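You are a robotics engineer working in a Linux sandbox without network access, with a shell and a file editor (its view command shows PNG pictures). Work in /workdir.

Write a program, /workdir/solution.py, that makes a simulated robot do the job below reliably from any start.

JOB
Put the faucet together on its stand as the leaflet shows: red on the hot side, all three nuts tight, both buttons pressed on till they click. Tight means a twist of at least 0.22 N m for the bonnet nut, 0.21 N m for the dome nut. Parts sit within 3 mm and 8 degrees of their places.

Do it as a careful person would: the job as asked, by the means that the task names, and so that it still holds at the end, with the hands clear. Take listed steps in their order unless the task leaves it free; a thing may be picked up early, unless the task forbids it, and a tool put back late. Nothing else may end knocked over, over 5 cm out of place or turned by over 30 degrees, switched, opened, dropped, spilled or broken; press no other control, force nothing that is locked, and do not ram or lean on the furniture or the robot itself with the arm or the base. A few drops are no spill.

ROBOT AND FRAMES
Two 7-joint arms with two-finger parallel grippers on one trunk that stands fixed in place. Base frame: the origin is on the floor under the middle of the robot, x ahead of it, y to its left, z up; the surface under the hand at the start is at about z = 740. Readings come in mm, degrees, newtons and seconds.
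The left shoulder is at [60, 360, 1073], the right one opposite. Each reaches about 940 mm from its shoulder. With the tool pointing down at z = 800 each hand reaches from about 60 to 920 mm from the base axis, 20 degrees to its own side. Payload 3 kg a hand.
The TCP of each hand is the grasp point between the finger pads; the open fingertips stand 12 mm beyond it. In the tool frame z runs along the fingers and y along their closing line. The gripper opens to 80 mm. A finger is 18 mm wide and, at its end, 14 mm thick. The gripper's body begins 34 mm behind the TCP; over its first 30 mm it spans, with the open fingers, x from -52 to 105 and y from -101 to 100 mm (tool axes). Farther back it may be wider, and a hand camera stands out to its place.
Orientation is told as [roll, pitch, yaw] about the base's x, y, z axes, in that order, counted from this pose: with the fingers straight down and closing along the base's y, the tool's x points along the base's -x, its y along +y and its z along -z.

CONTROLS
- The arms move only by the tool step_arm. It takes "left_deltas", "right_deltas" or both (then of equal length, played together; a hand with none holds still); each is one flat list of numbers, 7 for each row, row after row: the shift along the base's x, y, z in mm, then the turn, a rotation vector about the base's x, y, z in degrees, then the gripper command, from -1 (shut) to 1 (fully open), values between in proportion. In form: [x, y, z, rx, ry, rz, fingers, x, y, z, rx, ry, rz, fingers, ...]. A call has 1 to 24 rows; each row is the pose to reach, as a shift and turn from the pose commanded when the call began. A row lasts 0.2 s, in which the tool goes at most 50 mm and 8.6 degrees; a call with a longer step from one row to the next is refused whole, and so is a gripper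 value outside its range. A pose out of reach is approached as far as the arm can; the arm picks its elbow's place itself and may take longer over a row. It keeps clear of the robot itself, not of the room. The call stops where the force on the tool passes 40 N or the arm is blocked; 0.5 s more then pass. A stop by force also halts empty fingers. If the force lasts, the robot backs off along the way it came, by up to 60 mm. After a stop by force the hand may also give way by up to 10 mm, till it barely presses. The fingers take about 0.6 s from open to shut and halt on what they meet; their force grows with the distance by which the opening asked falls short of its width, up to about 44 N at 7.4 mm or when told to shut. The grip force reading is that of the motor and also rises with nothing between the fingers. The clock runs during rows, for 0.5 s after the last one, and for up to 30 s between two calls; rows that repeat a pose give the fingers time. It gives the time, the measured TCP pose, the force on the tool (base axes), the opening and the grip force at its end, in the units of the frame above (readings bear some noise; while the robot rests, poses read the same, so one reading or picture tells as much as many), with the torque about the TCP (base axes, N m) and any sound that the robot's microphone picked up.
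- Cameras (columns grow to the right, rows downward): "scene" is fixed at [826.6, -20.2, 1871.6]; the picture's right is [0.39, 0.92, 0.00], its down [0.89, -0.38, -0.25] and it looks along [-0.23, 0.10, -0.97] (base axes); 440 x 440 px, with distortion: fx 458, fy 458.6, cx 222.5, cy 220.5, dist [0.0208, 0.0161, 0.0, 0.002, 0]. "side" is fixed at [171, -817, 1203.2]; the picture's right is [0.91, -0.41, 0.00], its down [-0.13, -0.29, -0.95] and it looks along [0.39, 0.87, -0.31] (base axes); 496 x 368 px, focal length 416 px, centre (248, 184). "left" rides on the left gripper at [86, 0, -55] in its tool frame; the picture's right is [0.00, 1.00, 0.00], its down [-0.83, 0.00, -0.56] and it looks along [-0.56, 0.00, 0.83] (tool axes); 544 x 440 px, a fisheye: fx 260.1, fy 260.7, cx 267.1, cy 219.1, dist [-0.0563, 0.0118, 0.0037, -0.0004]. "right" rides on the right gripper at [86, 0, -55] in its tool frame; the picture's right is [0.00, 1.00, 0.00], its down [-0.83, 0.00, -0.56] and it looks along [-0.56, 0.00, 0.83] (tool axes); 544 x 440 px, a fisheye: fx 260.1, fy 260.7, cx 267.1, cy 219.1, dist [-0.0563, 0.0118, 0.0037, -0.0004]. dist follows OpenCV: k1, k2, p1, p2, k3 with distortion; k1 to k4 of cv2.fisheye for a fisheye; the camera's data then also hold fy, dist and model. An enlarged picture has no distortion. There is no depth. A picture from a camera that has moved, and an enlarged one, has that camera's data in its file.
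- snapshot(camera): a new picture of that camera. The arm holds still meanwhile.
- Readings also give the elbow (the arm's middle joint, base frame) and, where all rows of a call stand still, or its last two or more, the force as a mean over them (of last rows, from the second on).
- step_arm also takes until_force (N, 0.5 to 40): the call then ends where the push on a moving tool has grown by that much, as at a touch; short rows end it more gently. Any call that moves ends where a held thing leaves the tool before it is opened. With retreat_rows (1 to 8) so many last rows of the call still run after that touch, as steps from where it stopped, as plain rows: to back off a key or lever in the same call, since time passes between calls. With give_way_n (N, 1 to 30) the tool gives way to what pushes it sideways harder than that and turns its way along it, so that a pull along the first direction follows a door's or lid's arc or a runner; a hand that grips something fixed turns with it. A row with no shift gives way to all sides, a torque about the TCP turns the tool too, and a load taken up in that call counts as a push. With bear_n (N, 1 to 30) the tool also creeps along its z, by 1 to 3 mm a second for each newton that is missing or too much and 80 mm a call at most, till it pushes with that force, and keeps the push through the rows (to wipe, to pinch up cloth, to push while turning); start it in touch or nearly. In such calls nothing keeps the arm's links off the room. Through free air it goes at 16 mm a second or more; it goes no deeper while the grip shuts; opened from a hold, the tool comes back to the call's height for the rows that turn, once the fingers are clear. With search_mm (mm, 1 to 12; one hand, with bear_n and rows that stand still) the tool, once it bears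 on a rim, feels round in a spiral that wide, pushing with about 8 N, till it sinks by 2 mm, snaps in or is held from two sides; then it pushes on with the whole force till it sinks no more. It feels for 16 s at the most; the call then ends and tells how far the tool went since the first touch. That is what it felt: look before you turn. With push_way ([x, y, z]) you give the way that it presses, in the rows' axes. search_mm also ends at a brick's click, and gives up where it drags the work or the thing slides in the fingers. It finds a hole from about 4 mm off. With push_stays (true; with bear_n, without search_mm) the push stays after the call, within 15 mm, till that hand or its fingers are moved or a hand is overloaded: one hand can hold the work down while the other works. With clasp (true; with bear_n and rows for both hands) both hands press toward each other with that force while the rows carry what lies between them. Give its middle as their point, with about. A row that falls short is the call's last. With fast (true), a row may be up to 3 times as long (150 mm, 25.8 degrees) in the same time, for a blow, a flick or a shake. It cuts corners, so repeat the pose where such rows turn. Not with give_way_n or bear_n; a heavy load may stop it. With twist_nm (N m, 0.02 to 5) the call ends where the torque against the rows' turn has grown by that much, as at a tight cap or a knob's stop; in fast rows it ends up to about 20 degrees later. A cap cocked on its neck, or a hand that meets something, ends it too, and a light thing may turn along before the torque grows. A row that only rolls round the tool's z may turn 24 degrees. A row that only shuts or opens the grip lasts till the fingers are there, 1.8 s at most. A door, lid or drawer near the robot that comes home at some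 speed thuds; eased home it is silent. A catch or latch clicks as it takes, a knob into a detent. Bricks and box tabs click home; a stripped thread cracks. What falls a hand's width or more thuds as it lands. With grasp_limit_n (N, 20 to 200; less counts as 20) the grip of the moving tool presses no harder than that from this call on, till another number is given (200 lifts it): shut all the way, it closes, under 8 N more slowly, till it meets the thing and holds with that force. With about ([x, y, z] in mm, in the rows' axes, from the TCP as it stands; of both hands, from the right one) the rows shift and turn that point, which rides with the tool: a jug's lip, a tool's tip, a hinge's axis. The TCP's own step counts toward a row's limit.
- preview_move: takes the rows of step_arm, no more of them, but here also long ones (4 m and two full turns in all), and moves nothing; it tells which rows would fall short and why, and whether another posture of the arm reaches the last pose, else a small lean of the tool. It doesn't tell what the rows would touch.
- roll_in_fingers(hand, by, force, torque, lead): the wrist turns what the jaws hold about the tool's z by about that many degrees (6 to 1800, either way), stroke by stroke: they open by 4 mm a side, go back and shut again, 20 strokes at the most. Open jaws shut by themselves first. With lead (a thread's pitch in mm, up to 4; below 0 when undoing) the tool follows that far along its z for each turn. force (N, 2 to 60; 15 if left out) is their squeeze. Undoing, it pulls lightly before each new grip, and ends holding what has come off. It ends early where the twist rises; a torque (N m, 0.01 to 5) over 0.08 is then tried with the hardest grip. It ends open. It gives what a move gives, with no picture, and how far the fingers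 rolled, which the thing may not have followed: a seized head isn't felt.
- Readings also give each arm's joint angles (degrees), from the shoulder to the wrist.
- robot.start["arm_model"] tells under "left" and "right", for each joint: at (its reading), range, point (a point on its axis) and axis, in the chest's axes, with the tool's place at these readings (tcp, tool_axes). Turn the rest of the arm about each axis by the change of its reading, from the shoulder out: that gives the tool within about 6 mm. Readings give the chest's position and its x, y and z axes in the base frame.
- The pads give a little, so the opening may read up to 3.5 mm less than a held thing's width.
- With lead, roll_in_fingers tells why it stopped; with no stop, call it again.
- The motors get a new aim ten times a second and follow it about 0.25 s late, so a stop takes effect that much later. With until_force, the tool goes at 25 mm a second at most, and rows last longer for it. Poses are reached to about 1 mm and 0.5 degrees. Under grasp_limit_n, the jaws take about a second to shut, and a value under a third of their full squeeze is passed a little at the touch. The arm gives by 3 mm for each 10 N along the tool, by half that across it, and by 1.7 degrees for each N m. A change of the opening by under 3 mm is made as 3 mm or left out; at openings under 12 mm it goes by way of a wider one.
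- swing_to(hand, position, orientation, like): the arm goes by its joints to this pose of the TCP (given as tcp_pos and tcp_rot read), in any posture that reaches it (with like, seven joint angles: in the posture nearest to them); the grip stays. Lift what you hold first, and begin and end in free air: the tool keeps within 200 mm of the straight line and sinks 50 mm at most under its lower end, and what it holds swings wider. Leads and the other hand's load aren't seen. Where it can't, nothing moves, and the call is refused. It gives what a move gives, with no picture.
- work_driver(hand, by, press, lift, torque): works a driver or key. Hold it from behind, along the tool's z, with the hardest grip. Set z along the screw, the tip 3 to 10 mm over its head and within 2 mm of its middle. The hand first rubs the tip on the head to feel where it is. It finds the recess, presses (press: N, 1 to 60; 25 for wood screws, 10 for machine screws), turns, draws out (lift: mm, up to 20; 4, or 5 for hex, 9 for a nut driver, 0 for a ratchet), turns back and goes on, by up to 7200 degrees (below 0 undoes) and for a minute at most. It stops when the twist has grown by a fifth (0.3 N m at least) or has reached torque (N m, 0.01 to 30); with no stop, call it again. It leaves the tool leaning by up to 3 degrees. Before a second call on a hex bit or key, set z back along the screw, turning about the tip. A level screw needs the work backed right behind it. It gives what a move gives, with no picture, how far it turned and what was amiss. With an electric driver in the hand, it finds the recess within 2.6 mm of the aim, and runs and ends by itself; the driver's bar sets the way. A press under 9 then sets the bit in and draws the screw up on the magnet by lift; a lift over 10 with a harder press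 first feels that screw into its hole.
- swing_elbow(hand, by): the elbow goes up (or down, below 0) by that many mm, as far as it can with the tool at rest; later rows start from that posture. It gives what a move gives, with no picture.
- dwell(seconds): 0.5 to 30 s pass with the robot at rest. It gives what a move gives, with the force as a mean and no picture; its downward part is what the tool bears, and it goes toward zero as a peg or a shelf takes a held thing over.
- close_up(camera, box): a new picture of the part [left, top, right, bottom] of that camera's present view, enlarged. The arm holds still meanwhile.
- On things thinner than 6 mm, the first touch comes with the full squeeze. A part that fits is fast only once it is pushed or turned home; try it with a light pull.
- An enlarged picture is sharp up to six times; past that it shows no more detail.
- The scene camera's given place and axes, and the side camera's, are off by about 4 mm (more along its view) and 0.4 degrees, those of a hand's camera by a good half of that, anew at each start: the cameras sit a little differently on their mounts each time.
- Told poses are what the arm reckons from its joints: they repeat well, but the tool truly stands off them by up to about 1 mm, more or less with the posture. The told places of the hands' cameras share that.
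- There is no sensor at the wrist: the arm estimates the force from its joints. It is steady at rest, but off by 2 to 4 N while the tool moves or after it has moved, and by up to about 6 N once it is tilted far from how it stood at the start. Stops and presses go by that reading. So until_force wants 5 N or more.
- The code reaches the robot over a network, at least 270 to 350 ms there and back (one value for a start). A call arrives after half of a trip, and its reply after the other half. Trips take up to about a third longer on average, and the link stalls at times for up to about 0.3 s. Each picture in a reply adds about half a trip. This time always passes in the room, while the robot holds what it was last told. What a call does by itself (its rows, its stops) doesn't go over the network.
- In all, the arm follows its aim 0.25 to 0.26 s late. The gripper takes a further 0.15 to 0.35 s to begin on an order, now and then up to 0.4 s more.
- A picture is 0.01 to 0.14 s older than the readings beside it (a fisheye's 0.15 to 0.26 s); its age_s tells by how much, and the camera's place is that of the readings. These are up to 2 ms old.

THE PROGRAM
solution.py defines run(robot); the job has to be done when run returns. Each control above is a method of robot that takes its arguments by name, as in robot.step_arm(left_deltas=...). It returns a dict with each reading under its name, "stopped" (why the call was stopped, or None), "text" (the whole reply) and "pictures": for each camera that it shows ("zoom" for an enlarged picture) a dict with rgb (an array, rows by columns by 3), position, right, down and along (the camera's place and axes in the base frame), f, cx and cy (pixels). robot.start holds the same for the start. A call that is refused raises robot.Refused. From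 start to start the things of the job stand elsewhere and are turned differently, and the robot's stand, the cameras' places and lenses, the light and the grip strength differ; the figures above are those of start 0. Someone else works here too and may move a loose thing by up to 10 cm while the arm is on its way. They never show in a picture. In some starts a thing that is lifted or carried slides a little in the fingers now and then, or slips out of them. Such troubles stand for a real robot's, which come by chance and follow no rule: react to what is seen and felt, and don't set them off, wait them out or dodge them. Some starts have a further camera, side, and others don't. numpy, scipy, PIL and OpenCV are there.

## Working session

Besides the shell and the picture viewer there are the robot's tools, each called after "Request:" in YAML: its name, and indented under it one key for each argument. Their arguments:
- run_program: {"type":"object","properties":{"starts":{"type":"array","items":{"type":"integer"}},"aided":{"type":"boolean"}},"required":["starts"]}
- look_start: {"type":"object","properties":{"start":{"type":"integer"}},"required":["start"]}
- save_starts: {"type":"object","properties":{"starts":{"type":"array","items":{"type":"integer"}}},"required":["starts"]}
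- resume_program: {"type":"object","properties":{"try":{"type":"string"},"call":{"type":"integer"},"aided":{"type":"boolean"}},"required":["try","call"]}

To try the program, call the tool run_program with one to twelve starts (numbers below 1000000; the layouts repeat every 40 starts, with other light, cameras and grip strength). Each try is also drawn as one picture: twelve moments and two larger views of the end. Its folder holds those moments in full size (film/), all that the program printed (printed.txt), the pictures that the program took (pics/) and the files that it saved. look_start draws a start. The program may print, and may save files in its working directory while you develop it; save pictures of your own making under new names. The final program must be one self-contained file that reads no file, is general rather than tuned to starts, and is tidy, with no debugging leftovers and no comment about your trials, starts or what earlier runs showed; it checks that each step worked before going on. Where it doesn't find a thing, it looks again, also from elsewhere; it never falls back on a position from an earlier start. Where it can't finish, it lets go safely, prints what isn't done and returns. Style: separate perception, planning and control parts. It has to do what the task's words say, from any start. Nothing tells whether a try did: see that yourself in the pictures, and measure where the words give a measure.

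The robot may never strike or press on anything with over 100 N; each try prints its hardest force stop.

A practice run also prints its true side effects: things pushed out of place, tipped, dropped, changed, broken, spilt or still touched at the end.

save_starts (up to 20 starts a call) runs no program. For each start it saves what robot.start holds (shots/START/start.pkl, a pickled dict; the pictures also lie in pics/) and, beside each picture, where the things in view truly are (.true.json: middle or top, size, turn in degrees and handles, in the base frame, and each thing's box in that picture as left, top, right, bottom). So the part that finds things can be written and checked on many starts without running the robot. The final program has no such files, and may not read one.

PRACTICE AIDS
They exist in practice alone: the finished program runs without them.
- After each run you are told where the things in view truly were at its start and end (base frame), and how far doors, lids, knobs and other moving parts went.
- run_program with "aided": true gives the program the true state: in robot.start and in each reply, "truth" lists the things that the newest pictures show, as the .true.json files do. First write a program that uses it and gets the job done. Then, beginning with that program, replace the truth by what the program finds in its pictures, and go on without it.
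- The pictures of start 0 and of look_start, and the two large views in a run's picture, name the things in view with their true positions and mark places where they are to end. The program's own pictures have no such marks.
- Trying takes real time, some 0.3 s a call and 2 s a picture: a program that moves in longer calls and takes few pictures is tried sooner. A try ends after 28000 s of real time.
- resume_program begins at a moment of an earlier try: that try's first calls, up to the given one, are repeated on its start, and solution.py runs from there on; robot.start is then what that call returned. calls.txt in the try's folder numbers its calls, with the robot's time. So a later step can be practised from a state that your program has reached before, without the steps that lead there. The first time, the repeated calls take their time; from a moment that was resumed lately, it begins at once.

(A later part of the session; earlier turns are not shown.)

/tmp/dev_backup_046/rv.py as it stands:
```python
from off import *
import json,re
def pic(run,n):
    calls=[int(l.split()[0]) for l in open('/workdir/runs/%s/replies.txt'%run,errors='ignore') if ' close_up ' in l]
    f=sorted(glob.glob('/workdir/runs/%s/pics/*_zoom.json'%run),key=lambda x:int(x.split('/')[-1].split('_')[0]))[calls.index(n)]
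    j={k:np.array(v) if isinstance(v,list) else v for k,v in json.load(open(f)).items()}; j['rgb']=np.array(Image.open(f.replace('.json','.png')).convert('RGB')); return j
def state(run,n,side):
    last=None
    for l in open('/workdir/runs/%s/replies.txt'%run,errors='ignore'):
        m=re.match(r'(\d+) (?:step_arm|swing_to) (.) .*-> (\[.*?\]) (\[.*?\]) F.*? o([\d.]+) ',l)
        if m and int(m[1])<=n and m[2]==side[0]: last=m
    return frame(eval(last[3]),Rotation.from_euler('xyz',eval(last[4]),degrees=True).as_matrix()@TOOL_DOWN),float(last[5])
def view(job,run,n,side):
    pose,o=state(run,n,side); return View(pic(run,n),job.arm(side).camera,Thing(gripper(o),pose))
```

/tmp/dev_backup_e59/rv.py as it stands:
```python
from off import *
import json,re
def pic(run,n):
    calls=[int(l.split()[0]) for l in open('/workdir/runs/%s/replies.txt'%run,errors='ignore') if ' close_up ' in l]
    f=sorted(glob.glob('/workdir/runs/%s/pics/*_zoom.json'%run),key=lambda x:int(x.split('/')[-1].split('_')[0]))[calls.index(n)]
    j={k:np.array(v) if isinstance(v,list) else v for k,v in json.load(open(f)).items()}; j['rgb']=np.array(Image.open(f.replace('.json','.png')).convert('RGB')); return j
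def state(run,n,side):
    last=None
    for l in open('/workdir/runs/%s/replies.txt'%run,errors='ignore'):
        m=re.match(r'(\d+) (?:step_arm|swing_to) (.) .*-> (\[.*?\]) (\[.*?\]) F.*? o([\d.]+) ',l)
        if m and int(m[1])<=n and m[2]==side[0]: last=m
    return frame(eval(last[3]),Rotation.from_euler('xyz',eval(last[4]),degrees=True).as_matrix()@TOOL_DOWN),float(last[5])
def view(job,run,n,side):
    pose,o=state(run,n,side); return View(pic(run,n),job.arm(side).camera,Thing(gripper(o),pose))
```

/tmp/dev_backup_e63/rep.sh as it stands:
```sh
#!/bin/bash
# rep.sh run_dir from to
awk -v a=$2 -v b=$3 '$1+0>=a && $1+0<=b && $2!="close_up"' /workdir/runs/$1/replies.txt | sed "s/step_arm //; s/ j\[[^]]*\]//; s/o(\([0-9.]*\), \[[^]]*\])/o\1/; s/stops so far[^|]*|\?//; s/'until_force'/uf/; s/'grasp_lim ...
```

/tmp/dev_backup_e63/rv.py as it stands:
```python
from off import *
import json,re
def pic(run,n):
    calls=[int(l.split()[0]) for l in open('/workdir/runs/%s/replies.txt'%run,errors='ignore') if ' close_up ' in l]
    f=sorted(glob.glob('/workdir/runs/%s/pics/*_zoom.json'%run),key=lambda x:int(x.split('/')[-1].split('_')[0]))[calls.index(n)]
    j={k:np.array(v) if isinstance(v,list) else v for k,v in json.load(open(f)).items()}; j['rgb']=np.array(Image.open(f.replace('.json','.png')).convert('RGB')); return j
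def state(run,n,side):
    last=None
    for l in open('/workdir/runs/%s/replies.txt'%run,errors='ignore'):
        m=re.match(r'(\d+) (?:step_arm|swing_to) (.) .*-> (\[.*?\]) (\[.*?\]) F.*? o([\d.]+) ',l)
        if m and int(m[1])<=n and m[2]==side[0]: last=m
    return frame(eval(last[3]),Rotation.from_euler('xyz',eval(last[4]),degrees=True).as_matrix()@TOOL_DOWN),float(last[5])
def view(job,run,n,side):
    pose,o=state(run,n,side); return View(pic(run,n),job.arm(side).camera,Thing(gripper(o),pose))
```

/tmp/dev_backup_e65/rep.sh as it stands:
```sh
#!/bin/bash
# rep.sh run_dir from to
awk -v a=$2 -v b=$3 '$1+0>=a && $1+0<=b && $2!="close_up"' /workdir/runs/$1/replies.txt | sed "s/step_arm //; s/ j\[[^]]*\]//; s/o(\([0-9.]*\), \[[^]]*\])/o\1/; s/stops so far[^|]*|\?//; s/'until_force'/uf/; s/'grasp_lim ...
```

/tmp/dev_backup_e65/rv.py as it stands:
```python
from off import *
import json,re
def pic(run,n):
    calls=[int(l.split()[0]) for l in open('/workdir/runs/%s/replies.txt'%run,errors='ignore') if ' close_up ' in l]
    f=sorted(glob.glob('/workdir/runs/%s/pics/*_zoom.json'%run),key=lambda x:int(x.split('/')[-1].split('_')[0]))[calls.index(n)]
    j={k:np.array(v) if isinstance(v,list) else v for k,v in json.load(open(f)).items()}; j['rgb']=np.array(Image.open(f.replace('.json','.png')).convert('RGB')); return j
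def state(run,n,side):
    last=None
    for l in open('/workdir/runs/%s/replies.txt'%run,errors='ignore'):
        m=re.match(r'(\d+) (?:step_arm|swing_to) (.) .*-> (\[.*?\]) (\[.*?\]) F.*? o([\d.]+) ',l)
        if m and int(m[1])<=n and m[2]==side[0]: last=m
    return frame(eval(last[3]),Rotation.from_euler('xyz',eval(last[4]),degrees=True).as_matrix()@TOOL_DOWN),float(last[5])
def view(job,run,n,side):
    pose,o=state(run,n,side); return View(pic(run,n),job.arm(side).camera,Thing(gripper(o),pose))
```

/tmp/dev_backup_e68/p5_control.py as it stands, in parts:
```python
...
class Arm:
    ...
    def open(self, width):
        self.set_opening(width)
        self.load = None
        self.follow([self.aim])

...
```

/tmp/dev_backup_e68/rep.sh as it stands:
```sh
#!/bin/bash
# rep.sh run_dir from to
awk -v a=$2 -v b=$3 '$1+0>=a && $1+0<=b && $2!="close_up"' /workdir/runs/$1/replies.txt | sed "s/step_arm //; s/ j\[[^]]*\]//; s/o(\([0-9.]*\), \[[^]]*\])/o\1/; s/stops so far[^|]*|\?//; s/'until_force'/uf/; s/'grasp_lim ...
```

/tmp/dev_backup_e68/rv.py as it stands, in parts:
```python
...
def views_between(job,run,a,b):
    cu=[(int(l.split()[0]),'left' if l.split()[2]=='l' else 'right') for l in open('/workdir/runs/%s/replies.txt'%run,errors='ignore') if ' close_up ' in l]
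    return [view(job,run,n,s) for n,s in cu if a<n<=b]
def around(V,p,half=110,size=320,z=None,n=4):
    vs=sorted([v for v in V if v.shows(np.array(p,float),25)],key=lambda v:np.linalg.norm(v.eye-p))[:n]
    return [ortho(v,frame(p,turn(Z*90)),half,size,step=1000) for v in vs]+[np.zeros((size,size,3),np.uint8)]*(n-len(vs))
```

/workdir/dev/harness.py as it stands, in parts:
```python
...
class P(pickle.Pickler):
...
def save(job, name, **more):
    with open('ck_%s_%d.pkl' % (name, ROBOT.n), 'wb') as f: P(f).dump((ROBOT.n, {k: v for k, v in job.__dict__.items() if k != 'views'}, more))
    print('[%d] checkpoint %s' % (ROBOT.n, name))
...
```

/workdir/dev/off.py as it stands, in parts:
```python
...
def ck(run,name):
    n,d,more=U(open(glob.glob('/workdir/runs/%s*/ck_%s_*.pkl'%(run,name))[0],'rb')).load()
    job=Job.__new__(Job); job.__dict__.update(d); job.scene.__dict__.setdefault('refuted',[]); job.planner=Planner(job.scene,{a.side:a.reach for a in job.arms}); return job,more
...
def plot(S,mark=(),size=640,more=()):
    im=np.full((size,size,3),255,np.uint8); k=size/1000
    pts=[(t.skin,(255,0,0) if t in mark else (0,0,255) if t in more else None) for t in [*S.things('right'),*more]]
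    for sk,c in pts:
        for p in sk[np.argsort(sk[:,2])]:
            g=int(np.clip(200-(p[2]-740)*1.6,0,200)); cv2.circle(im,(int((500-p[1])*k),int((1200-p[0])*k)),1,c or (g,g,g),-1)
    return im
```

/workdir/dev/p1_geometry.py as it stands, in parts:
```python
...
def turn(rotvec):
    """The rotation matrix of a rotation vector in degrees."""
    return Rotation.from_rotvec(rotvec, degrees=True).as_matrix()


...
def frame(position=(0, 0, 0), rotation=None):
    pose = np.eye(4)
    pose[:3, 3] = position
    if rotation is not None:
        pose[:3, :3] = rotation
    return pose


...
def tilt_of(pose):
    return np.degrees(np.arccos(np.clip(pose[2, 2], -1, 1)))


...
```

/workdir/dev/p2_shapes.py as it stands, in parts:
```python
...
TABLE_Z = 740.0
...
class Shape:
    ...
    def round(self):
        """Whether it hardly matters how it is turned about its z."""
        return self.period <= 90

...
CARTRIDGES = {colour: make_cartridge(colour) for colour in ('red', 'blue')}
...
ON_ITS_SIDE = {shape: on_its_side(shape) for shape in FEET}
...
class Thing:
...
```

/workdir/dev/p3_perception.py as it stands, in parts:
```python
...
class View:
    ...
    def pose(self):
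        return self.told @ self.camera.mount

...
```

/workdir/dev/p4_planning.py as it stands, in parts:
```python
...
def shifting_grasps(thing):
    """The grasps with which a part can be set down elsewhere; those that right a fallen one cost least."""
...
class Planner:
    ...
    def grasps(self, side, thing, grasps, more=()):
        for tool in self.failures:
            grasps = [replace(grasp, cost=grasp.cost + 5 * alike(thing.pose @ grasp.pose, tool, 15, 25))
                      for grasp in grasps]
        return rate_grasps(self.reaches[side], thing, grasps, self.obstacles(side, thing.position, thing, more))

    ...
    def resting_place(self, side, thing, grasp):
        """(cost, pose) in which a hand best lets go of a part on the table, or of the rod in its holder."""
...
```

```bash
cd /workdir; grep -a -n -E "DROP|TROUBLE|Trouble|strays|survey|^.{0,12}pick" runs/058_start54/printed.txt | cut -c1-220 | head -70
```

```text
4:[44] survey; missing [] 3
5:[44] pick gasket@[699.4 380.8 757.8] y15.8 t0.9 s0.74 left yaw -74 lean 1 cost 4.03
21:[100] pick deck plate@[819.2 470.6 750.2] y104.0 t19.1 s0.72 left yaw 14 lean 19 cost 3.81
28:[121] pick deck plate@[ 407.  -239.5  740. ] y0.0 t0.0 s0.00 left yaw -90 lean 0 cost 3.64
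40:[156] pick valve seat@[738.7 179.3 740. ] y-0.0 t0.0 s0.61 left yaw -135 lean 0 cost 4.35
60:[204] pick valve seat@[822.3 101.5 740. ] y-0.0 t0.0 s0.62 left yaw -8 lean 20 cost 5.52
67:[224] pick valve seat@[490. -20. 740.] y90.0 t0.0 s0.00 right yaw 75 lean 0 cost 3.94
80:[264] pick spout@[ 805.1 -206.1  755.8] y170.3 t90.0 s0.49 right yaw -10 lean 9 cost 4.98
84:[280] pick red cartridge@[487.9  86.8 740. ] y0.0 t0.0 s0.74 left yaw -75 lean 0 cost 1.62
90:Trouble: injected drop.
91:[296] TROUBLE stops so far: 1, the hardest at 40 N 
93:[330] strays red cartridge/side@[561.2 121.9 749.9] y-96.9 t90.0 s0.67 err [ 0.9  0.5 -0.1] tilt 90
94:[330] survey; missing [] 3
96:[330] pick red cartridge/side@[561.2 121.9 749.9] y-96.9 t90.0 s0.67 right yaw -7 lean 24 cost 5.26
105:Trouble: the right arm was stopped: stopped in row 20 (right hand): the held thing left the tool; the commanded pose is now the measured one.
106:[345] TROUBLE heard: thud | stops so far: 1, the hardest at 40 N | stopped in row 20 (right hand): the held thing left the tool; the commanded pose is now the measured one 
109:[383] strays red cartridge/side@[530.   96.4 749.9] y-155.9 t90.0 s0.64 err [-1.   0.3 -0.1] tilt 90
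110:[383] survey; missing [] 3
112:Trouble: no hand can take the red cartridge.
113:[383] TROUBLE 1.11 times; it has an f, cx and cy of its own 
115:[418] strays red cartridge/side@[530.1  96.6 749.9] y-158.3 t90.0 s0.56 err [ 0.3  1.  -0.1] tilt 90
116:[418] survey; missing [] 3
118:Trouble: no hand can take the red cartridge.
119:[418] TROUBLE 1.11 times; it has an f, cx and cy of its own 
120:[451] strays red cartridge/side@[687.9 338.8 749.9] y-162.8 t90.0 s0.44 ERR [160.3 244.   -0.1] tilt 90
121:[451] survey; missing [] 3
123:Trouble: no hand can take the red cartridge.
124:[451] TROUBLE 1.12 times; it has an f, cx and cy of its own 
125:[485] strays red cartridge@[531.7 108.6 740. ] y-0.0 t0.0 s0.38 ERR [ 12.6 -14.4  19.5] tilt 90
126:[485] survey; missing [] 3
128:[485] pick red cartridge@[531.7 108.6 740. ] y-0.0 t0.0 s0.38 left yaw -30 lean 0 cost 1.87
130:Trouble: the red cartridge has moved.
131:[488] TROUBLE 3.73 times; it has an f, cx and cy of its own 
133:Trouble: no hand can take the red cartridge.
134:[490] TROUBLE stops so far: 1, the hardest at 40 N 
135:[521] strays red cartridge@[530.6 105.6 740. ] y0.0 t0.0 s0.39 ERR [ 11.5 -17.4  19.5] tilt 90
136:[521] survey; missing [] 3
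138:[521] pick red cartridge@[530.6 105.6 740. ] y0.0 t0.0 s0.39 left yaw -30 lean 0 cost 1.87
140:Trouble: the red cartridge has moved.
141:[526] TROUBLE 3.76 times; it has an f, cx and cy of its own 
143:Trouble: no hand can take the red cartridge.
144:[528] TROUBLE stops so far: 1, the hardest at 40 N 
145:[560] strays red cartridge/side@[669.5 407.9 749.9] y12.6 t90.0 s0.36 ERR [156.8 256.1  -0.1] tilt 90
146:[560] survey; missing [] 3
148:[560] pick blue cartridge@[605.8 479.7 740. ] y-0.0 t0.0 s0.57 left yaw -30 lean 0 cost 1.59
155:Trouble: no hand can take the red cartridge.
156:[580] TROUBLE stops so far: 1, the hardest at 40 N 
157:[612] strays red cartridge@[533.5 106.2 740. ] y-0.0 t0.0 s0.36 ERR [ 14.4 -16.8  19.5] tilt 90
158:[612] survey; missing [] 3
160:[612] pick red cartridge@[533.5 106.2 740. ] y-0.0 t0.0 s0.36 left yaw -30 lean 0 cost 1.87
162:Trouble: the red cartridge has moved.
163:[617] TROUBLE 3.77 times; it has an f, cx and cy of its own 
165:Trouble: no hand can take the red cartridge.
166:[619] TROUBLE stops so far: 1, the hardest at 40 N 
```

```bash
cd /workdir/dev; export OMP_NUM_THREADS=1; sed -n 96,111p ../runs/058_start54/printed.txt | cut -c1-200; ./rep.sh 058_start54 331 346 200 20; cat > t63.py <<'EOF'
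from rv import *
job,_=ck('058_start54','drop4'); S=job.scene; P=job.planner
def lay(shape,pos,yaw): return Thing(ON_ITS_SIDE[shape], frame((*pos[:2],TABLE_Z),turn(Z*yaw))@ON_ITS_SIDE[shape].rests[0])
t=lay(CARTRIDGES['red'],(530,96.4),-156); print(t); S.loose.append(t)
from collections import Counter
for side in P.reaches:
    gs=shifting_grasps(t); print(side,len(gs),Counter(round(min(g.cost,999)//10*10) for g in gs))
    r,b=P.grasps(side,t,gs); print([(round(g.cost,1)) for g in r],Counter(map(short,b)))
    for g in r: print('  ',round(g.cost,1),tilt_of(t.pose@g.pose),P.resting_place(side,t,g)[0])
Image.fromarray(plot(S,[t])).save('/tmp/a.jpg')
print(S.stand['right'][:3,3])
EOF
python t63.py
```

```text
[330] pick red cartridge/side@[561.2 121.9 749.9] y-96.9 t90.0 s0.67 right yaw -7 lean 24 cost 5.26
[335]   located red cartridge/side@[559.9 121.7 749.9] y-96.6 t90.0 s0.74 0.74 err [-0.4  0.3 -0.1] tilt 90
[337]   located red cartridge/side@[559.5 121.8 750.9] y-96.7 t90.0 s0.81 0.87 err [-0.8  0.3  0.9] tilt 90
[340]   located red cartridge/side@[560.2 121.6 750.6] y-96.7 t90.0 s0.82 0.85 err [-0.1  0.2  0.6] tilt 90
[341]   gripped 7.00 34.2
[342]   in hand red cartridge/side@[560.2 121.6 750.5] y-97.0 t90.0 s0.80 shift [0.03 0.   0.07] turn 0.00 err [-1.1  0.3  0.5] tilt 90
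[344]   in hand red cartridge/side@[560.4 121.2 780.5] y-97.1 t89.9 s0.84 shift [0.01 0.   0.02] turn 0.00 err [-0.8 -0.1  0.6] tilt 90
[344] set down at [470.   19.9 740. ]
   [345] heard: thud | stops so far: 1, the hardest at 40 N | stopped in row 20 (right ha
Trouble: the right arm was stopped: stopped in row 20 (right hand): the held thing left the tool; the commanded pose is now the measured one.
[345] TROUBLE heard: thud | stops so far: 1, the hardest at 40 N | stopped in row 20 (right hand): the held thing left the tool; the commanded pose is now the measured one 
[374]   unwound [-79.4   2.4 114.8 127.7  -2.8  53.2 -52.9] [-129.7    3.6  164.8  124.5   -1.3   59.1  -54. ]
[375]   unwound [-79.4   2.4 114.8 127.7  -2.8  53.2 -52.9] [ 36.7 -13.6   2.2 129.3   0.3  64.5 -51.2]
[383] strays red cartridge/side@[530.   96.4 749.9] y-155.9 t90.0 s0.64 err [-1.   0.3 -0.1] tilt 90
[383] survey; missing [] 3
[383] shut in red cartridge/side@[530.   96.4 749.9] y-155.9 t90.0 s0.64
331 l rows20 [-192.9,339.5,17.9,0.1,0.2,159,-0.9] {} -> [398.7,486.2,1057.4] [-0.2,-0.4,-15.8] F[2.1,-0.3,-0.2] o3.9 
332 l rows2 [-19.3,33.9,1.8,-0,0,15.9,-0.9] {} -> [379.9,520,1059.3] [0.1,-0.1,-0.1] F[0.3,0.6,0.4] o3.9 
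333 r rows16 [139.5,647.2,-147.6,-1.6,-24.1,-7.1,-0.5] {} -> [519.9,126.2,912.6] [-0.1,-23.8,-7] F[-3.7,-1,1] o20.2 
336 r rows4 [-2.1,0.2,-132.2,0,-0.1,0.4,-0.5] {} -> [517.7,126.6,781.5] [0.1,-24.3,-6.6] F[-2.8,0.3,2.5] o20.2 
338 r rows1 [-0.6,0.1,0.3,-0,0.2,-0.1,-0.5] {} -> [516.8,127.1,781.3] [0.1,-24.3,-6.6] F[-3.1,-1.1,1.5] o20.2 
339 r rows7 [0.1,-0.2,-24,-0,0.2,-0.1,-0.5] {uf: 12} -> [516.5,127.1,756.8] [0.1,-23.8,-6.6] F[-1.9,0.4,1.8] o20.2 
341 r rows1 [0,0,0,0,0,0,-1] {G} -> [516.7,126.9,756.9] [-0.2,-23.7,-6.9] F[-1.9,-0.9,1.5] o7 
343 r rows2 [0,0,30,0,0,0,-1] {} -> [517,126.6,787] [-0.2,-23.6,-7] F[-1.8,-0.9,1.2] o7 
345 r rows20 [-35.6,-71.2,154.7,-75.8,-12.2,99.3,-1] {} -> [480.6,55.6,941.8] [-48.5,22.8,107.9] F[-1.6,-2.2,1.4] o0 heard: thud |  stopped in row 20 (right hand): the held thing left the tool; the co
346 l rows1 [0.1,0,0.4,-0.1,0.1,0.1,-0.8] {} -> [379.8,519.9,1059.4] [0,-0.1,-0.1] F[2,0.3,0.7] o8.1 
red cartridge/side@[530.   96.4 749.9] y-156.0 t90.0 s0.00
left 76 Counter({20: 57, 0: 18, 10: 1})
[] Counter({'stand@[625.6  99.9 790. ] y-0.1 t0.0 s0.00': 31, 'deck plate@[625.6  99.9 793. ] y-0.1 t0.0 s0.00': 13})
right 76 Counter({20: 57, 0: 18, 10: 1})
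[] Counter({'stand@[625.   99.7 790. ] y-0.3 t0.0 s0.00': 43, 'deck plate@[625.   99.7 793. ] y-0.3 t0.0 s0.00': 21})
[625.02  99.72 790.  ]
```

View /tmp/a.jpg

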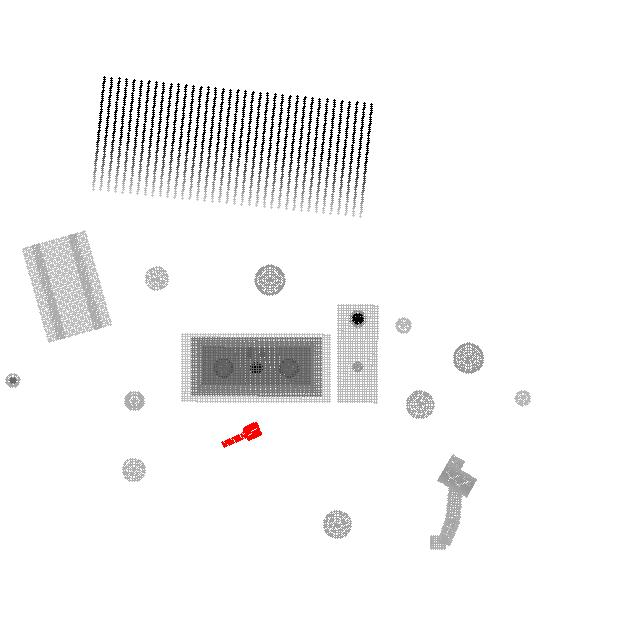

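```bash
cd /workdir; for s in 57 56 59 88; do echo "== $s"; n=$(grep -a -n "checkpoint step" runs/058_start$s/printed.txt | tail -1 | cut -d: -f1); tail -n +$n runs/058_start$s/printed.txt | grep -a -E "INJ|Trouble|strays|pick|set down|located" | cut -c1-150 | head -16; ls runs/058_start$s | grep ck_ | sort -t_ -k3 -n | tail -2 | tr '\n' ' '; done
```

```text
== 57
[406] pick blue cartridge@[800.  147.9 740. ] y-0.0 t0.0 s0.80 left yaw -60 lean 0 cost 3.59
Trouble: the left arm was stopped: stopped in row 7 (left hand): the held thing left the tool; the commanded pose is now the measured one.
[452] strays blue cartridge/side@[735.3 -86.8 749.9] y-81.0 t90.0 s0.56 err [-0.9 -1.3 -0.1] tilt 90
Trouble: no hand can take the blue cartridge.
[484] strays blue cartridge/side@[734.4 -86.1 749.9] y-82.5 t90.0 s0.54 err [-1.8  0.2 -0.1] tilt 90
Trouble: no hand can take the blue cartridge.
[518] strays blue cartridge@[725.4 -87.7 740. ] y0.0 t0.0 s0.36 ERR [18.3  2.3 19.5] tilt 90
[518] pick blue cartridge@[725.4 -87.7 740. ] y0.0 t0.0 s0.36 right yaw 60 lean 0 cost 6.69
[523]   located blue cartridge/side@[735.3 -86.2 749.9] y-83.1 t90.0 s0.78 0.78 err [-1.   0.3 -0.1] tilt 90
Trouble: the blue cartridge has moved.
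Trouble: no hand can take the blue cartridge.
[559] strays blue cartridge@[725.  -85.9 740. ] y0.0 t0.0 s0.32 ERR [17.9  4.1 19.5] tilt 90
[559] pick blue cartridge@[725.  -85.9 740. ] y0.0 t0.0 s0.32 right yaw 60 lean 0 cost 5.77
[562]   located blue cartridge/side@[734.9 -86.5 749.9] y-83.2 t90.0 s0.79 0.79 err [-1.4  0.2 -0.1] tilt 90
Trouble: the blue cartridge has moved.
Trouble: no hand can take the blue cartridge.
ck_step4_303.pkl ck_step5_406.pkl == 56
[635] pick bonnet nut@[450.9 235.6 740. ] y14.4 t0.0 s0.60 right yaw 104 lean 0 cost 2.86
[650] INJECTED the bonnet nut on the cold side high [490.7 194.3 917.5] short of place by 268.90
Trouble: injected drop.
[670] pick bonnet nut@[490.4 193.2 740. ] y16.7 t0.0 s0.79 right yaw 92 lean 0 cost 2.86
Trouble: the right arm was stopped: stopped in row 8 (right hand): the held thing left the tool; the commanded pose is now the measured one.
[716] strays bonnet nut@[627.7  57.9 746. ] y19.0 t0.0 s0.82 err [-0.3 -0.1  1. ] tilt 0
Trouble: no hand can take the bonnet nut.
Trouble: no hand can take the bonnet nut.
[770] strays bonnet nut/up@[628.5  57.9 762. ] y18.8 t180.0 s0.58 err [ 0.5 -0.1  1. ] tilt 0
Trouble: no hand can take the bonnet nut.
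[804] strays bonnet nut@[626.4  57.6 740. ] y18.3 t0.0 s0.84 ERR [-1.6 -0.4 -5. ] tilt 0
Trouble: no hand can take the bonnet nut.
[838] strays bonnet nut/up@[628.5  57.9 762. ] y18.5 t180.0 s0.58 err [ 0.5 -0.1  1. ] tilt 0
Trouble: no hand can take the bonnet nut.
[874] strays bonnet nut@[627.7  57.8 746. ] y19.5 t0.0 s0.86 err [-0.3 -0.2  1. ] tilt 0
Trouble: no hand can take the bonnet nut.
ck_step7_635.pkl ck_drop7_650.pkl == 59
[898] pick spout@[471.9 252.  755.8] y0.0 t90.0 s0.00 right yaw 8 lean 3 cost 7.61
[910] INJECTED the spout high [440.8 176.1 912.7] short of place by 199.48
Trouble: injected drop.
[943] strays spout@[ 957.8 -100.2  848.1] y156.0 t131.3 s0.31 err [ 507.6 -314.8   56.7] tilt 171
Trouble: no hand can take the spout.
[977] strays spout@[1037.8  324.7  755.8] y-24.3 t90.0 s0.40 err [511.1 135.2  -9.6] tilt 171
Trouble: no hand can take the spout.
[998] pick spout@[1010.1  332.2  767.9] y-22.5 t93.5 s0.53 left yaw -87 lean 23 cost 12.25
Trouble: the spout is not where it was.
[1032] strays
[1068] strays spout@[1025.9 -147.3  836.9] y-56.4 t118.1 s0.33 err [ 502.8 -301.9   77.7] tilt 171
Trouble: no hand can take the spout.
[1101] strays
[1133] strays spout@[1032.  -151.8  828.9] y-57.1 t113.4 s0.40 err [ 508.5 -307.6   71.8] tilt 171
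Trouble: no hand can take the spout.
[1168] strays spout@[1004.6  372.8  809.7] y13.3 t58.0 s0.33 err [491.7 158.9  52.3] tilt 171
ck_step8_898.pkl ck_drop8_910.pkl == 88
[102] pick deck plate@[568.2 313.2 741.4] y-171.8 t0.2 s0.71 left yaw 98 lean 0 cost 6.74
[117] INJECTED the deck plate high [567.2 299.1 911.8] short of place by 304.30
Trouble: injected drop.
[149] strays spout@[ 364.4 -274.8  755.8] y-168.3 t90.0 s0.46 err [-1.  -3.4  0.4] tilt 90
[149] pick deck plate@[569.7 299.9 741. ] y-167.8 t0.4 s0.70 left yaw -78 lean 0 cost 3.61
[160] set down at [412.85 241.07 740.  ]
[167] pick deck plate@[412.8 241.1 740. ] y-150.0 t0.0 s0.00 left yaw -60 lean 12 cost 2.61
[178] set down at [512.85 261.07 740.  ]
[185] pick deck plate@[512.8 261.1 740. ] y-150.0 t0.0 s0.00 left yaw -60 lean 0 cost 3.67
[191]   located deck plate@[512.8 262.1 741.3] y-149.9 t0.0 s0.43 0.13 ERR [-59.2  41.4   1.3] tilt 0
Trouble: the deck plate is not where it was.
[211] pick deck plate@[572.1 220.6 741.6] y-149.4 t0.5 s0.67 left yaw -59 lean 0 cost 3.31
[223] set down at [412.85 241.07 740.  ]
[230] pick deck plate@[412.8 241.1 740. ] y-150.0 t0.0 s0.00 left yaw -60 lean 12 cost 2.61
[241] set down at [512.85 261.07 740.  ]
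[248] pick deck plate@[512.8 261.1 740. ] y-150.0 t0.0 s0.00 left yaw -60 lean 0 cost 3.67
ck_step1_102.pkl ck_drop1_117.pkl 
```

```bash
cd /workdir/dev; export OMP_NUM_THREADS=1; sed -n '/\[149\] strays/,/\[256\]/p' ../runs/058_start88/printed.txt | cut -c1-190 | head -48; cat > t64.py <<'EOF'
from rv import *
ims=[]
job,_=ck('058_start59','drop8'); V=views_between(job,'058_start59',910,977); ims+=around(V,(475,177,755),120,320)
job,_=ck('058_start56','drop7'); V=views_between(job,'058_start56',690,750); ims+=around(V,(628,58,755),100,320)
job,_=ck('058_start57','step5'); V=views_between(job,'058_start57',425,484); ims+=around(V,(707,-90,750),100,320)
Image.fromarray(np.vstack([np.hstack(ims[i:i+4]) for i in (0,4,8)])).save('/tmp/a.jpg')
EOF
python t64.py
```

```text
[149] strays spout@[ 364.4 -274.8  755.8] y-168.3 t90.0 s0.46 err [-1.  -3.4  0.4] tilt 90
[149] survey; missing [] 3
[149] pick deck plate@[569.7 299.9 741. ] y-167.8 t0.4 s0.70 left yaw -78 lean 0 cost 3.61
[157]   gripped 55.00 25.8
[158]   in hand deck plate@[570.2 300.  741.6] y-168.1 t0.2 s0.69 shift [-0.42  0.1  -0.57] turn 0.24 err [0.8 0.2 1.6] tilt 0
[160]   in hand deck plate@[570.1 299.7 771. ] y-168.0 t0.2 s0.67 shift [-0.18  0.45  0.4 ] turn 0.14 err [ 0.6 -0.1  1. ] tilt 0
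[160] set down at [412.85 241.07 740.  ]
[163]   in hand deck plate@[413.  241.1 800.4] y-149.9 t0.2 s0.76 shift [-0.18 -0.15  0.38] turn 0.05 err [-0.1  0.4  1.4] tilt 0
[165]     drive [-0.07  0.07  3.73] [-0.4  1.4 -0.1]
[167] pick deck plate@[412.8 241.1 740. ] y-150.0 t0.0 s0.00 left yaw -60 lean 12 cost 2.61
[175]   gripped 55.00 26.0
[176]   in hand deck plate@[412.9 241.5 741.4] y-150.0 t0.2 s0.70 shift [-0.03  0.28 -0.23] turn 0.19 err [-0.1 -0.3  1.4] tilt 0
[178]   in hand deck plate@[412.9 241.5 771.3] y-150.0 t0.5 s0.67 shift [-0.39 -0.44  0.24] turn 0.36 err [ 0.9 -0.3  1.3] tilt 0
[178] set down at [512.85 261.07 740.  ]
[181]   in hand deck plate@[512.5 261.  799.4] y-150.1 t0.5 s0.73 shift [0.2  0.14 0.04] turn 0.41 err [ 0.4 -0.7  1.3] tilt 1
[183]     drive [ 0.69 -0.2   4.04] [0.2 0.6 1.5]
[185] pick deck plate@[512.8 261.1 740. ] y-150.0 t0.0 s0.00 left yaw -60 lean 0 cost 3.67
[191]   located deck plate@[512.8 262.1 741.3] y-149.9 t0.0 s0.43 0.13 ERR [-59.2  41.4   1.3] tilt 0
Trouble: the deck plate is not where it was.
[191] TROUBLE 0.49 times; it has an f, cx and cy of its own 
[211] survey; missing [] 3
[211] pick deck plate@[572.1 220.6 741.6] y-149.4 t0.5 s0.67 left yaw -59 lean 0 cost 3.31
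[220]   gripped 55.00 26.0
[221]   in hand deck plate@[572.5 220.4 741.3] y-149.3 t0.2 s0.67 shift [-0.43  0.36 -0.05] turn 0.23 err [ 0.5 -0.4  1.2] tilt 0
[223]   in hand deck plate@[572.5 220.1 771.1] y-149.2 t0.3 s0.73 shift [-0.16 -0.1   0.49] turn 0.21 err [0.4 0.3 1.1] tilt 0
[223] set down at [412.85 241.07 740.  ]
[226]   in hand deck plate@[413.  241.  800.3] y-150.0 t0.3 s0.79 shift [-0.14 -0.12 -0.13] turn 0.08 err [-0.   0.3  1.3] tilt 0
[228]     drive [-0.54  0.64  3.79] [0.3 0.6 2.3]
[230] pick deck plate@[412.8 241.1 740. ] y-150.0 t0.0 s0.00 left yaw -60 lean 12 cost 2.61
[238]   gripped 55.00 25.5
[239]   in hand deck plate@[412.8 241.2 741.4] y-150.1 t0.1 s0.71 shift [-0.45  0.1  -0.28] turn 0.07 err [ 0.7 -0.6  1.4] tilt 0
[241]   in hand deck plate@[412.8 241.6 770.3] y-150.1 t0.5 s0.66 shift [0.2  0.43 0.28] turn 0.40 err [ 0.7 -0.2  1.3] tilt 0
[241] set down at [512.85 261.07 740.  ]
[244]   in hand deck plate@[512.4 260.9 800.1] y-150.1 t0.5 s0.74 shift [-0.25 -0.49  0.2 ] turn 0.45 err [ 0.4 -0.8  1.1] tilt 1
[246]     drive [-0.08 -0.02  4.05] [1.  0.8 2.2]
[248] pick deck plate@[512.8 261.1 740. ] y-150.0 t0.0 s0.00 left yaw -60 lean 0 cost 3.67
[257]   gripped 55.00 26.1
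[258]   in hand deck plate@[513.1 261.6 741.2] y-150.2 t0.4 s0.70 shift [-0.39  0.38  0.02] turn 0.39 err [ 0.1 -0.2  1.2] tilt 0
[260]   in hand deck plate@[512.7 261.3 770.5] y-150.2 t0.2 s0.71 shift [ 0.47 -0.24  0.44] turn 0.54 err [-0.3  0.5  0.5] tilt 0
[260] set down at [412.85 241.07 740.  ]
[263]   in hand deck plate@[413.4 240.7 800.6] y-149.6 t0.2 s0.78 shift [-0.28 -0.19 -0.48] turn 0.19 err [ 0.4 -0.1  0.6] tilt 0
[265]     drive [-0.56  0.43  4.22] [-0.1  1.1  2.2]
[267] pick deck plate@[412.8 241.1 740. ] y-150.0 t0.0 s0.00 left yaw -60 lean 12 cost 2.61
[275]   gripped 55.00 25.6
[276]   in hand deck plate@[412.6 240.9 741.4] y-150.1 t0.1 s0.70 shift [-0.32 -0.18 -0.31] turn 0.13 err [ 0.5 -0.9  1.4] tilt 0
[278]   in hand deck plate@[412.7 241.6 771.1] y-150.1 t0.4 s0.69 shift [0.27 0.49 0.15] turn 0.28 err [ 0.7 -0.2  1.1] tilt 0
[278] set down at [512.85 261.07 740.  ]
[281]   in hand deck plate@[511.8 260.8 800.1] y-150.1 t0.4 s0.72 shift [ 0.35 -0.8   0.42] turn 0.34 err [ 0.8 -0.9  1.1] tilt 0
```

View /tmp/a.jpg

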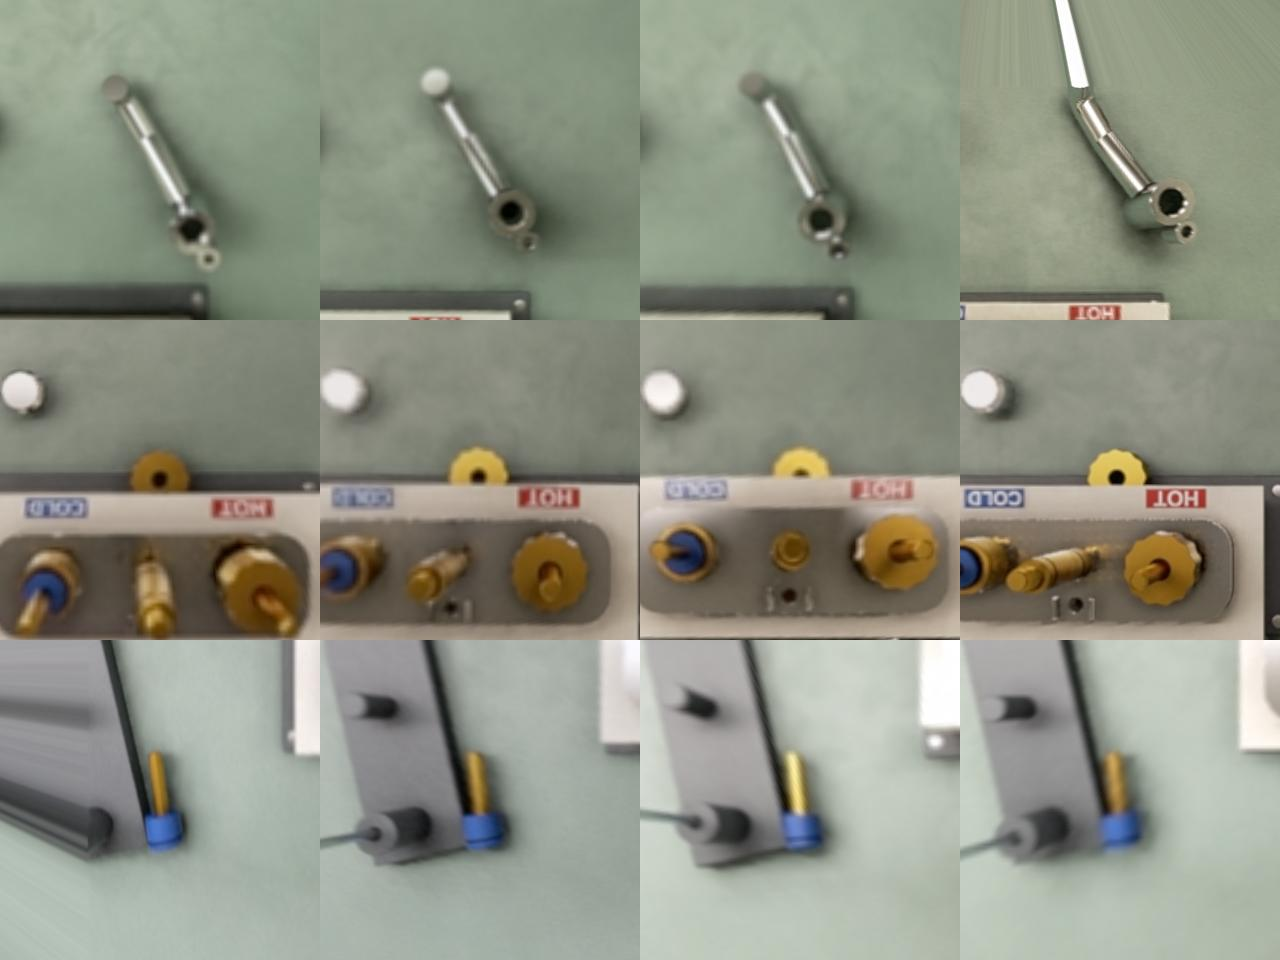

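```bash
cd /workdir; for s in 55 86; do echo "== $s"; grep -a -E "INJECTED the trim" runs/058_start$s/printed.txt | cut -c1-120; python - <<EOF
import re
T={}
for l in open('runs/058_start$s/calls.txt',errors='ignore'):
    m=re.match(r'\s*(\d+)\D+?([\d.]+) ?s',l)
    if m: T[int(m[1])]=float(m[2])
n0=[int(x) for x in re.findall(r'\[(\d+)\] INJECTED the trim',open('runs/058_start$s/printed.txt',errors='ignore').read())][-1]
L=open('runs/058_start$s/replies.txt',errors='ignore').read().split('\n'); k=0
for a,b in zip(L,L[1:]):
    if ' close_up ' in a and int(a.split()[0])>n0:
        t=[x for x in eval(b.split('truth')[1]) if 'sleeve' in x[0] and 45<x[2]<135]
        if t and k<16: print(a.split()[0],T.get(int(a.split()[0])),t[0][1]); k+=1
print(n0,T.get(n0))
EOF
done; head -3 runs/058_start55/calls.txt | cut -c1-200; sed -n '/INJECTED the trim/,$p' runs/058_start86/printed.txt | grep -a -E "strays|pick|located|Trouble" | cut -c1-140 | head -24
```

```text
== 55
[1015] INJECTED the trim sleeve on the hot side high [ 600.8 -106.4  930.1] short of place by 61.85
1015 1993.8
== 86
[964] INJECTED the trim sleeve on the hot side high [ 711.6 -286.3  929.4] short of place by 347.97
[1105] INJECTED the trim sleeve on the cold side high [ 692.8 -231.9  919. ] short of place by 193.69
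1105 2261.9
1 2.7 s step_arm
2 5.5 s step_arm
3 5.9 s close_up
Trouble: injected drop.
[997] strays trim sleeve/up@[ 739.  -342.1  770. ] y-0.0 t180.0 s0.47 
[997] pick trim sleeve@[ 747.8 -463.5  740. ] y-0.0 t0.0 s0.63 right yaw 30 lean 0 cost 2.27
[1034] pick trim sleeve/up@[ 739.  -342.1  770. ] y-0.0 t180.0 s0.47 right yaw 60 lean 32 cost 48.46
[1037]   located trim sleeve/up@[ 739.1 -343.2  770. ] y-0.0 t180.0 s0.89 0.89 
[1039]   located trim sleeve@[ 738.9 -343.9  741.2] y-0.0 t0.0 s0.69 0.66 
Trouble: the trim sleeve has moved.
[1042] pick trim sleeve@[ 738.9 -343.9  741.2] y-0.0 t0.0 s0.47 right yaw 45 lean 0 cost 2.10
[1046]   located trim sleeve/up@[ 738.8 -343.6  770. ] y0.0 t180.0 s0.92 0.92 
Trouble: the trim sleeve has moved.
[1049] pick trim sleeve/up@[ 738.8 -343.6  770. ] y0.0 t180.0 s0.47 right yaw 60 lean 32 cost 48.46
[1052]   located trim sleeve/up@[ 739.3 -343.   770. ] y-0.0 t180.0 s0.89 0.89 
[1054]   located trim sleeve@[ 739.  -343.8  741.2] y-0.0 t0.0 s0.71 0.67 
Trouble: the trim sleeve has moved.
[1057] pick trim sleeve@[ 739.  -343.8  741.2] y-0.0 t0.0 s0.47 right yaw 45 lean 0 cost 2.10
[1061]   located trim sleeve/up@[ 738.8 -343.7  770. ] y0.0 t180.0 s0.91 0.91 
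Trouble: the trim sleeve has moved.
[1063] pick trim sleeve/up@[ 738.8 -343.7  770. ] y0.0 t180.0 s0.47 right yaw 60 lean 32 cost 48.46
[1066]   located trim sleeve/up@[ 739.2 -343.2  770. ] y0.0 t180.0 s0.89 0.89 
[1068]   located trim sleeve@[ 739.  -343.7  740.9] y-0.0 t0.0 s0.70 0.68 
Trouble: the trim sleeve has moved.
[1072] pick trim sleeve@[ 739.  -343.7  740.9] y-0.0 t0.0 s0.47 right yaw 45 lean 0 cost 2.10
[1076]   located trim sleeve/up@[ 738.8 -343.3  770. ] y-0.0 t180.0 s0.92 0.92 
Trouble: the trim sleeve has moved.
```

```bash
cd /workdir/dev; python - <<'EOF'
from PIL import Image
import numpy as np,glob
fs=['v1037','v1039','v1046','v1052','v1054']
ims=[np.array(Image.open('../runs/058_start86/%s.jpg'%f).resize((320,320))) for f in fs]
from rv import *
job,_=ck('058_start86','drop10')
V=views_between(job,'058_start86',1034,1054)
raw=[np.array(Image.fromarray(v.rgb.astype(np.uint8)).resize((320,320))) for v in V[:5]]
Image.fromarray(np.vstack([np.hstack(ims),np.hstack(raw)])).save('/tmp/a.jpg')
EOF
sed -n '/\[1076\]/,$p' ../runs/058_start86/printed.txt | grep -a -E "INJ|strays|pick|located|Trouble|set down" | cut -c1-140 | sed -n 1,24p; sed -n '/INJECTED the trim/,$p' ../runs/058_start55/printed.txt | grep -a -E "INJ|strays|pick|located|Trouble|set down|heard" | cut -c1-140 | head -12; grep -a -A1 "^10[0-9][0-9] close_up" ../runs/058_start86/replies.txt | grep -a sleeve | head -3 | cut -c1-200
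```

```text
[1076]   located trim sleeve/up@[ 738.8 -343.3  770. ] y-0.0 t180.0 s0.92 0.92 
Trouble: the trim sleeve has moved.
[1078] pick trim sleeve/up@[ 738.8 -343.3  770. ] y-0.0 t180.0 s0.47 right yaw 60 lean 32 cost 48.46
[1081]   located trim sleeve/up@[ 739.3 -343.1  770. ] y-0.0 t180.0 s0.88 0.88 
[1083]   located trim sleeve@[ 739.1 -343.5  740.8] y0.0 t0.0 s0.72 0.68 
Trouble: the trim sleeve has moved.
[1086] pick trim sleeve@[ 739.1 -343.5  740.8] y0.0 t0.0 s0.47 right yaw 45 lean 0 cost 2.10
[1090]   located trim sleeve/up@[ 738.8 -343.7  770. ] y0.0 t180.0 s0.92 0.92 
Trouble: the trim sleeve has moved.
[1091] pick trim sleeve/up@[ 738.8 -343.7  770. ] y0.0 t180.0 s0.47 right yaw 60 lean 32 cost 48.46
[1094]   located trim sleeve/up@[ 739.2 -342.9  770. ] y0.0 t180.0 s0.89 0.89 
[1096]   located trim sleeve/up@[ 739.3 -342.6  769.6] y0.0 t180.0 s0.41 0.52 
[1099]   located trim sleeve/up@[ 738.9 -343.7  771.1] y0.0 t180.0 s0.47 0.81 
[1105] INJECTED the trim sleeve on the cold side high [ 692.8 -231.9  919. ] short of place by 193.69
Trouble: injected drop.
[1138] strays trim sleeve/side@[956.5 194.4 762.4] y-17.4 t90.0 s0.40 ERR [327.  128.1 -55.6] tilt 0
Trouble: no hand can take the trim sleeve.
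[1171] strays trim sleeve/up@[ 714.5 -695.8  770. ] y-0.0 t180.0 s0.76 ERR [-379.6 -141.8   -8. ] tilt 90
[1171] pick trim sleeve/up@[ 714.5 -695.8  770. ] y-0.0 t180.0 s0.76 right yaw 30 lean 32 cost 48.51
Trouble: the trim sleeve is not where it was.
[1206] strays trim sleeve/side@[610.9 -63.2 812.4] y-14.4 t90.0 s0.36 ERR [ -17.9 -129.7   -5.6] tilt 0
[1206] pick trim sleeve/side@[610.9 -63.2 812.4] y-14.4 t90.0 s0.36 right yaw 76 lean 32 cost 9.74
Trouble: the trim sleeve is not where it was.
[1015] INJECTED the trim sleeve on the hot side high [ 600.8 -106.4  930.1] short of place by 61.85
Trouble: injected drop.
[1015] TROUBLE heard: thud, thud 
[1047] strays
[1047] pick trim sleeve@[ 748.4 -186.7  740. ] y0.0 t0.0 s0.66 right yaw 135 lean 0 cost 2.51
[1110] strays trim sleeve/side@[ 672.  -137.6  811.4] y-89.9 t90.0 s0.43 ERR [ 31.  -89.5  -6.6] tilt 0
Trouble: no hand can take the trim sleeve.
[1142] strays trim sleeve/up@[ 383.3 -747.   770. ] y0.0 t180.0 s0.34 ERR [-242.7 -699.   -63. ] tilt 0
[1142] pick trim sleeve/up@[ 383.3 -747.   770. ] y0.0 t180.0 s0.34 right yaw 15 lean 32 cost 49.79
Trouble: the trim sleeve is not where it was.
[1178] strays trim sleeve/side@[671.9 -30.4 809.5] y-90.0 t90.0 s0.48 ERR [30.9 17.6 -8.5] tilt 0
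[1178] pick trim sleeve/side@[671.9 -30.4 809.5] y-90.0 t90.0 s0.48 right yaw 0 lean 32 cost 56.59
```

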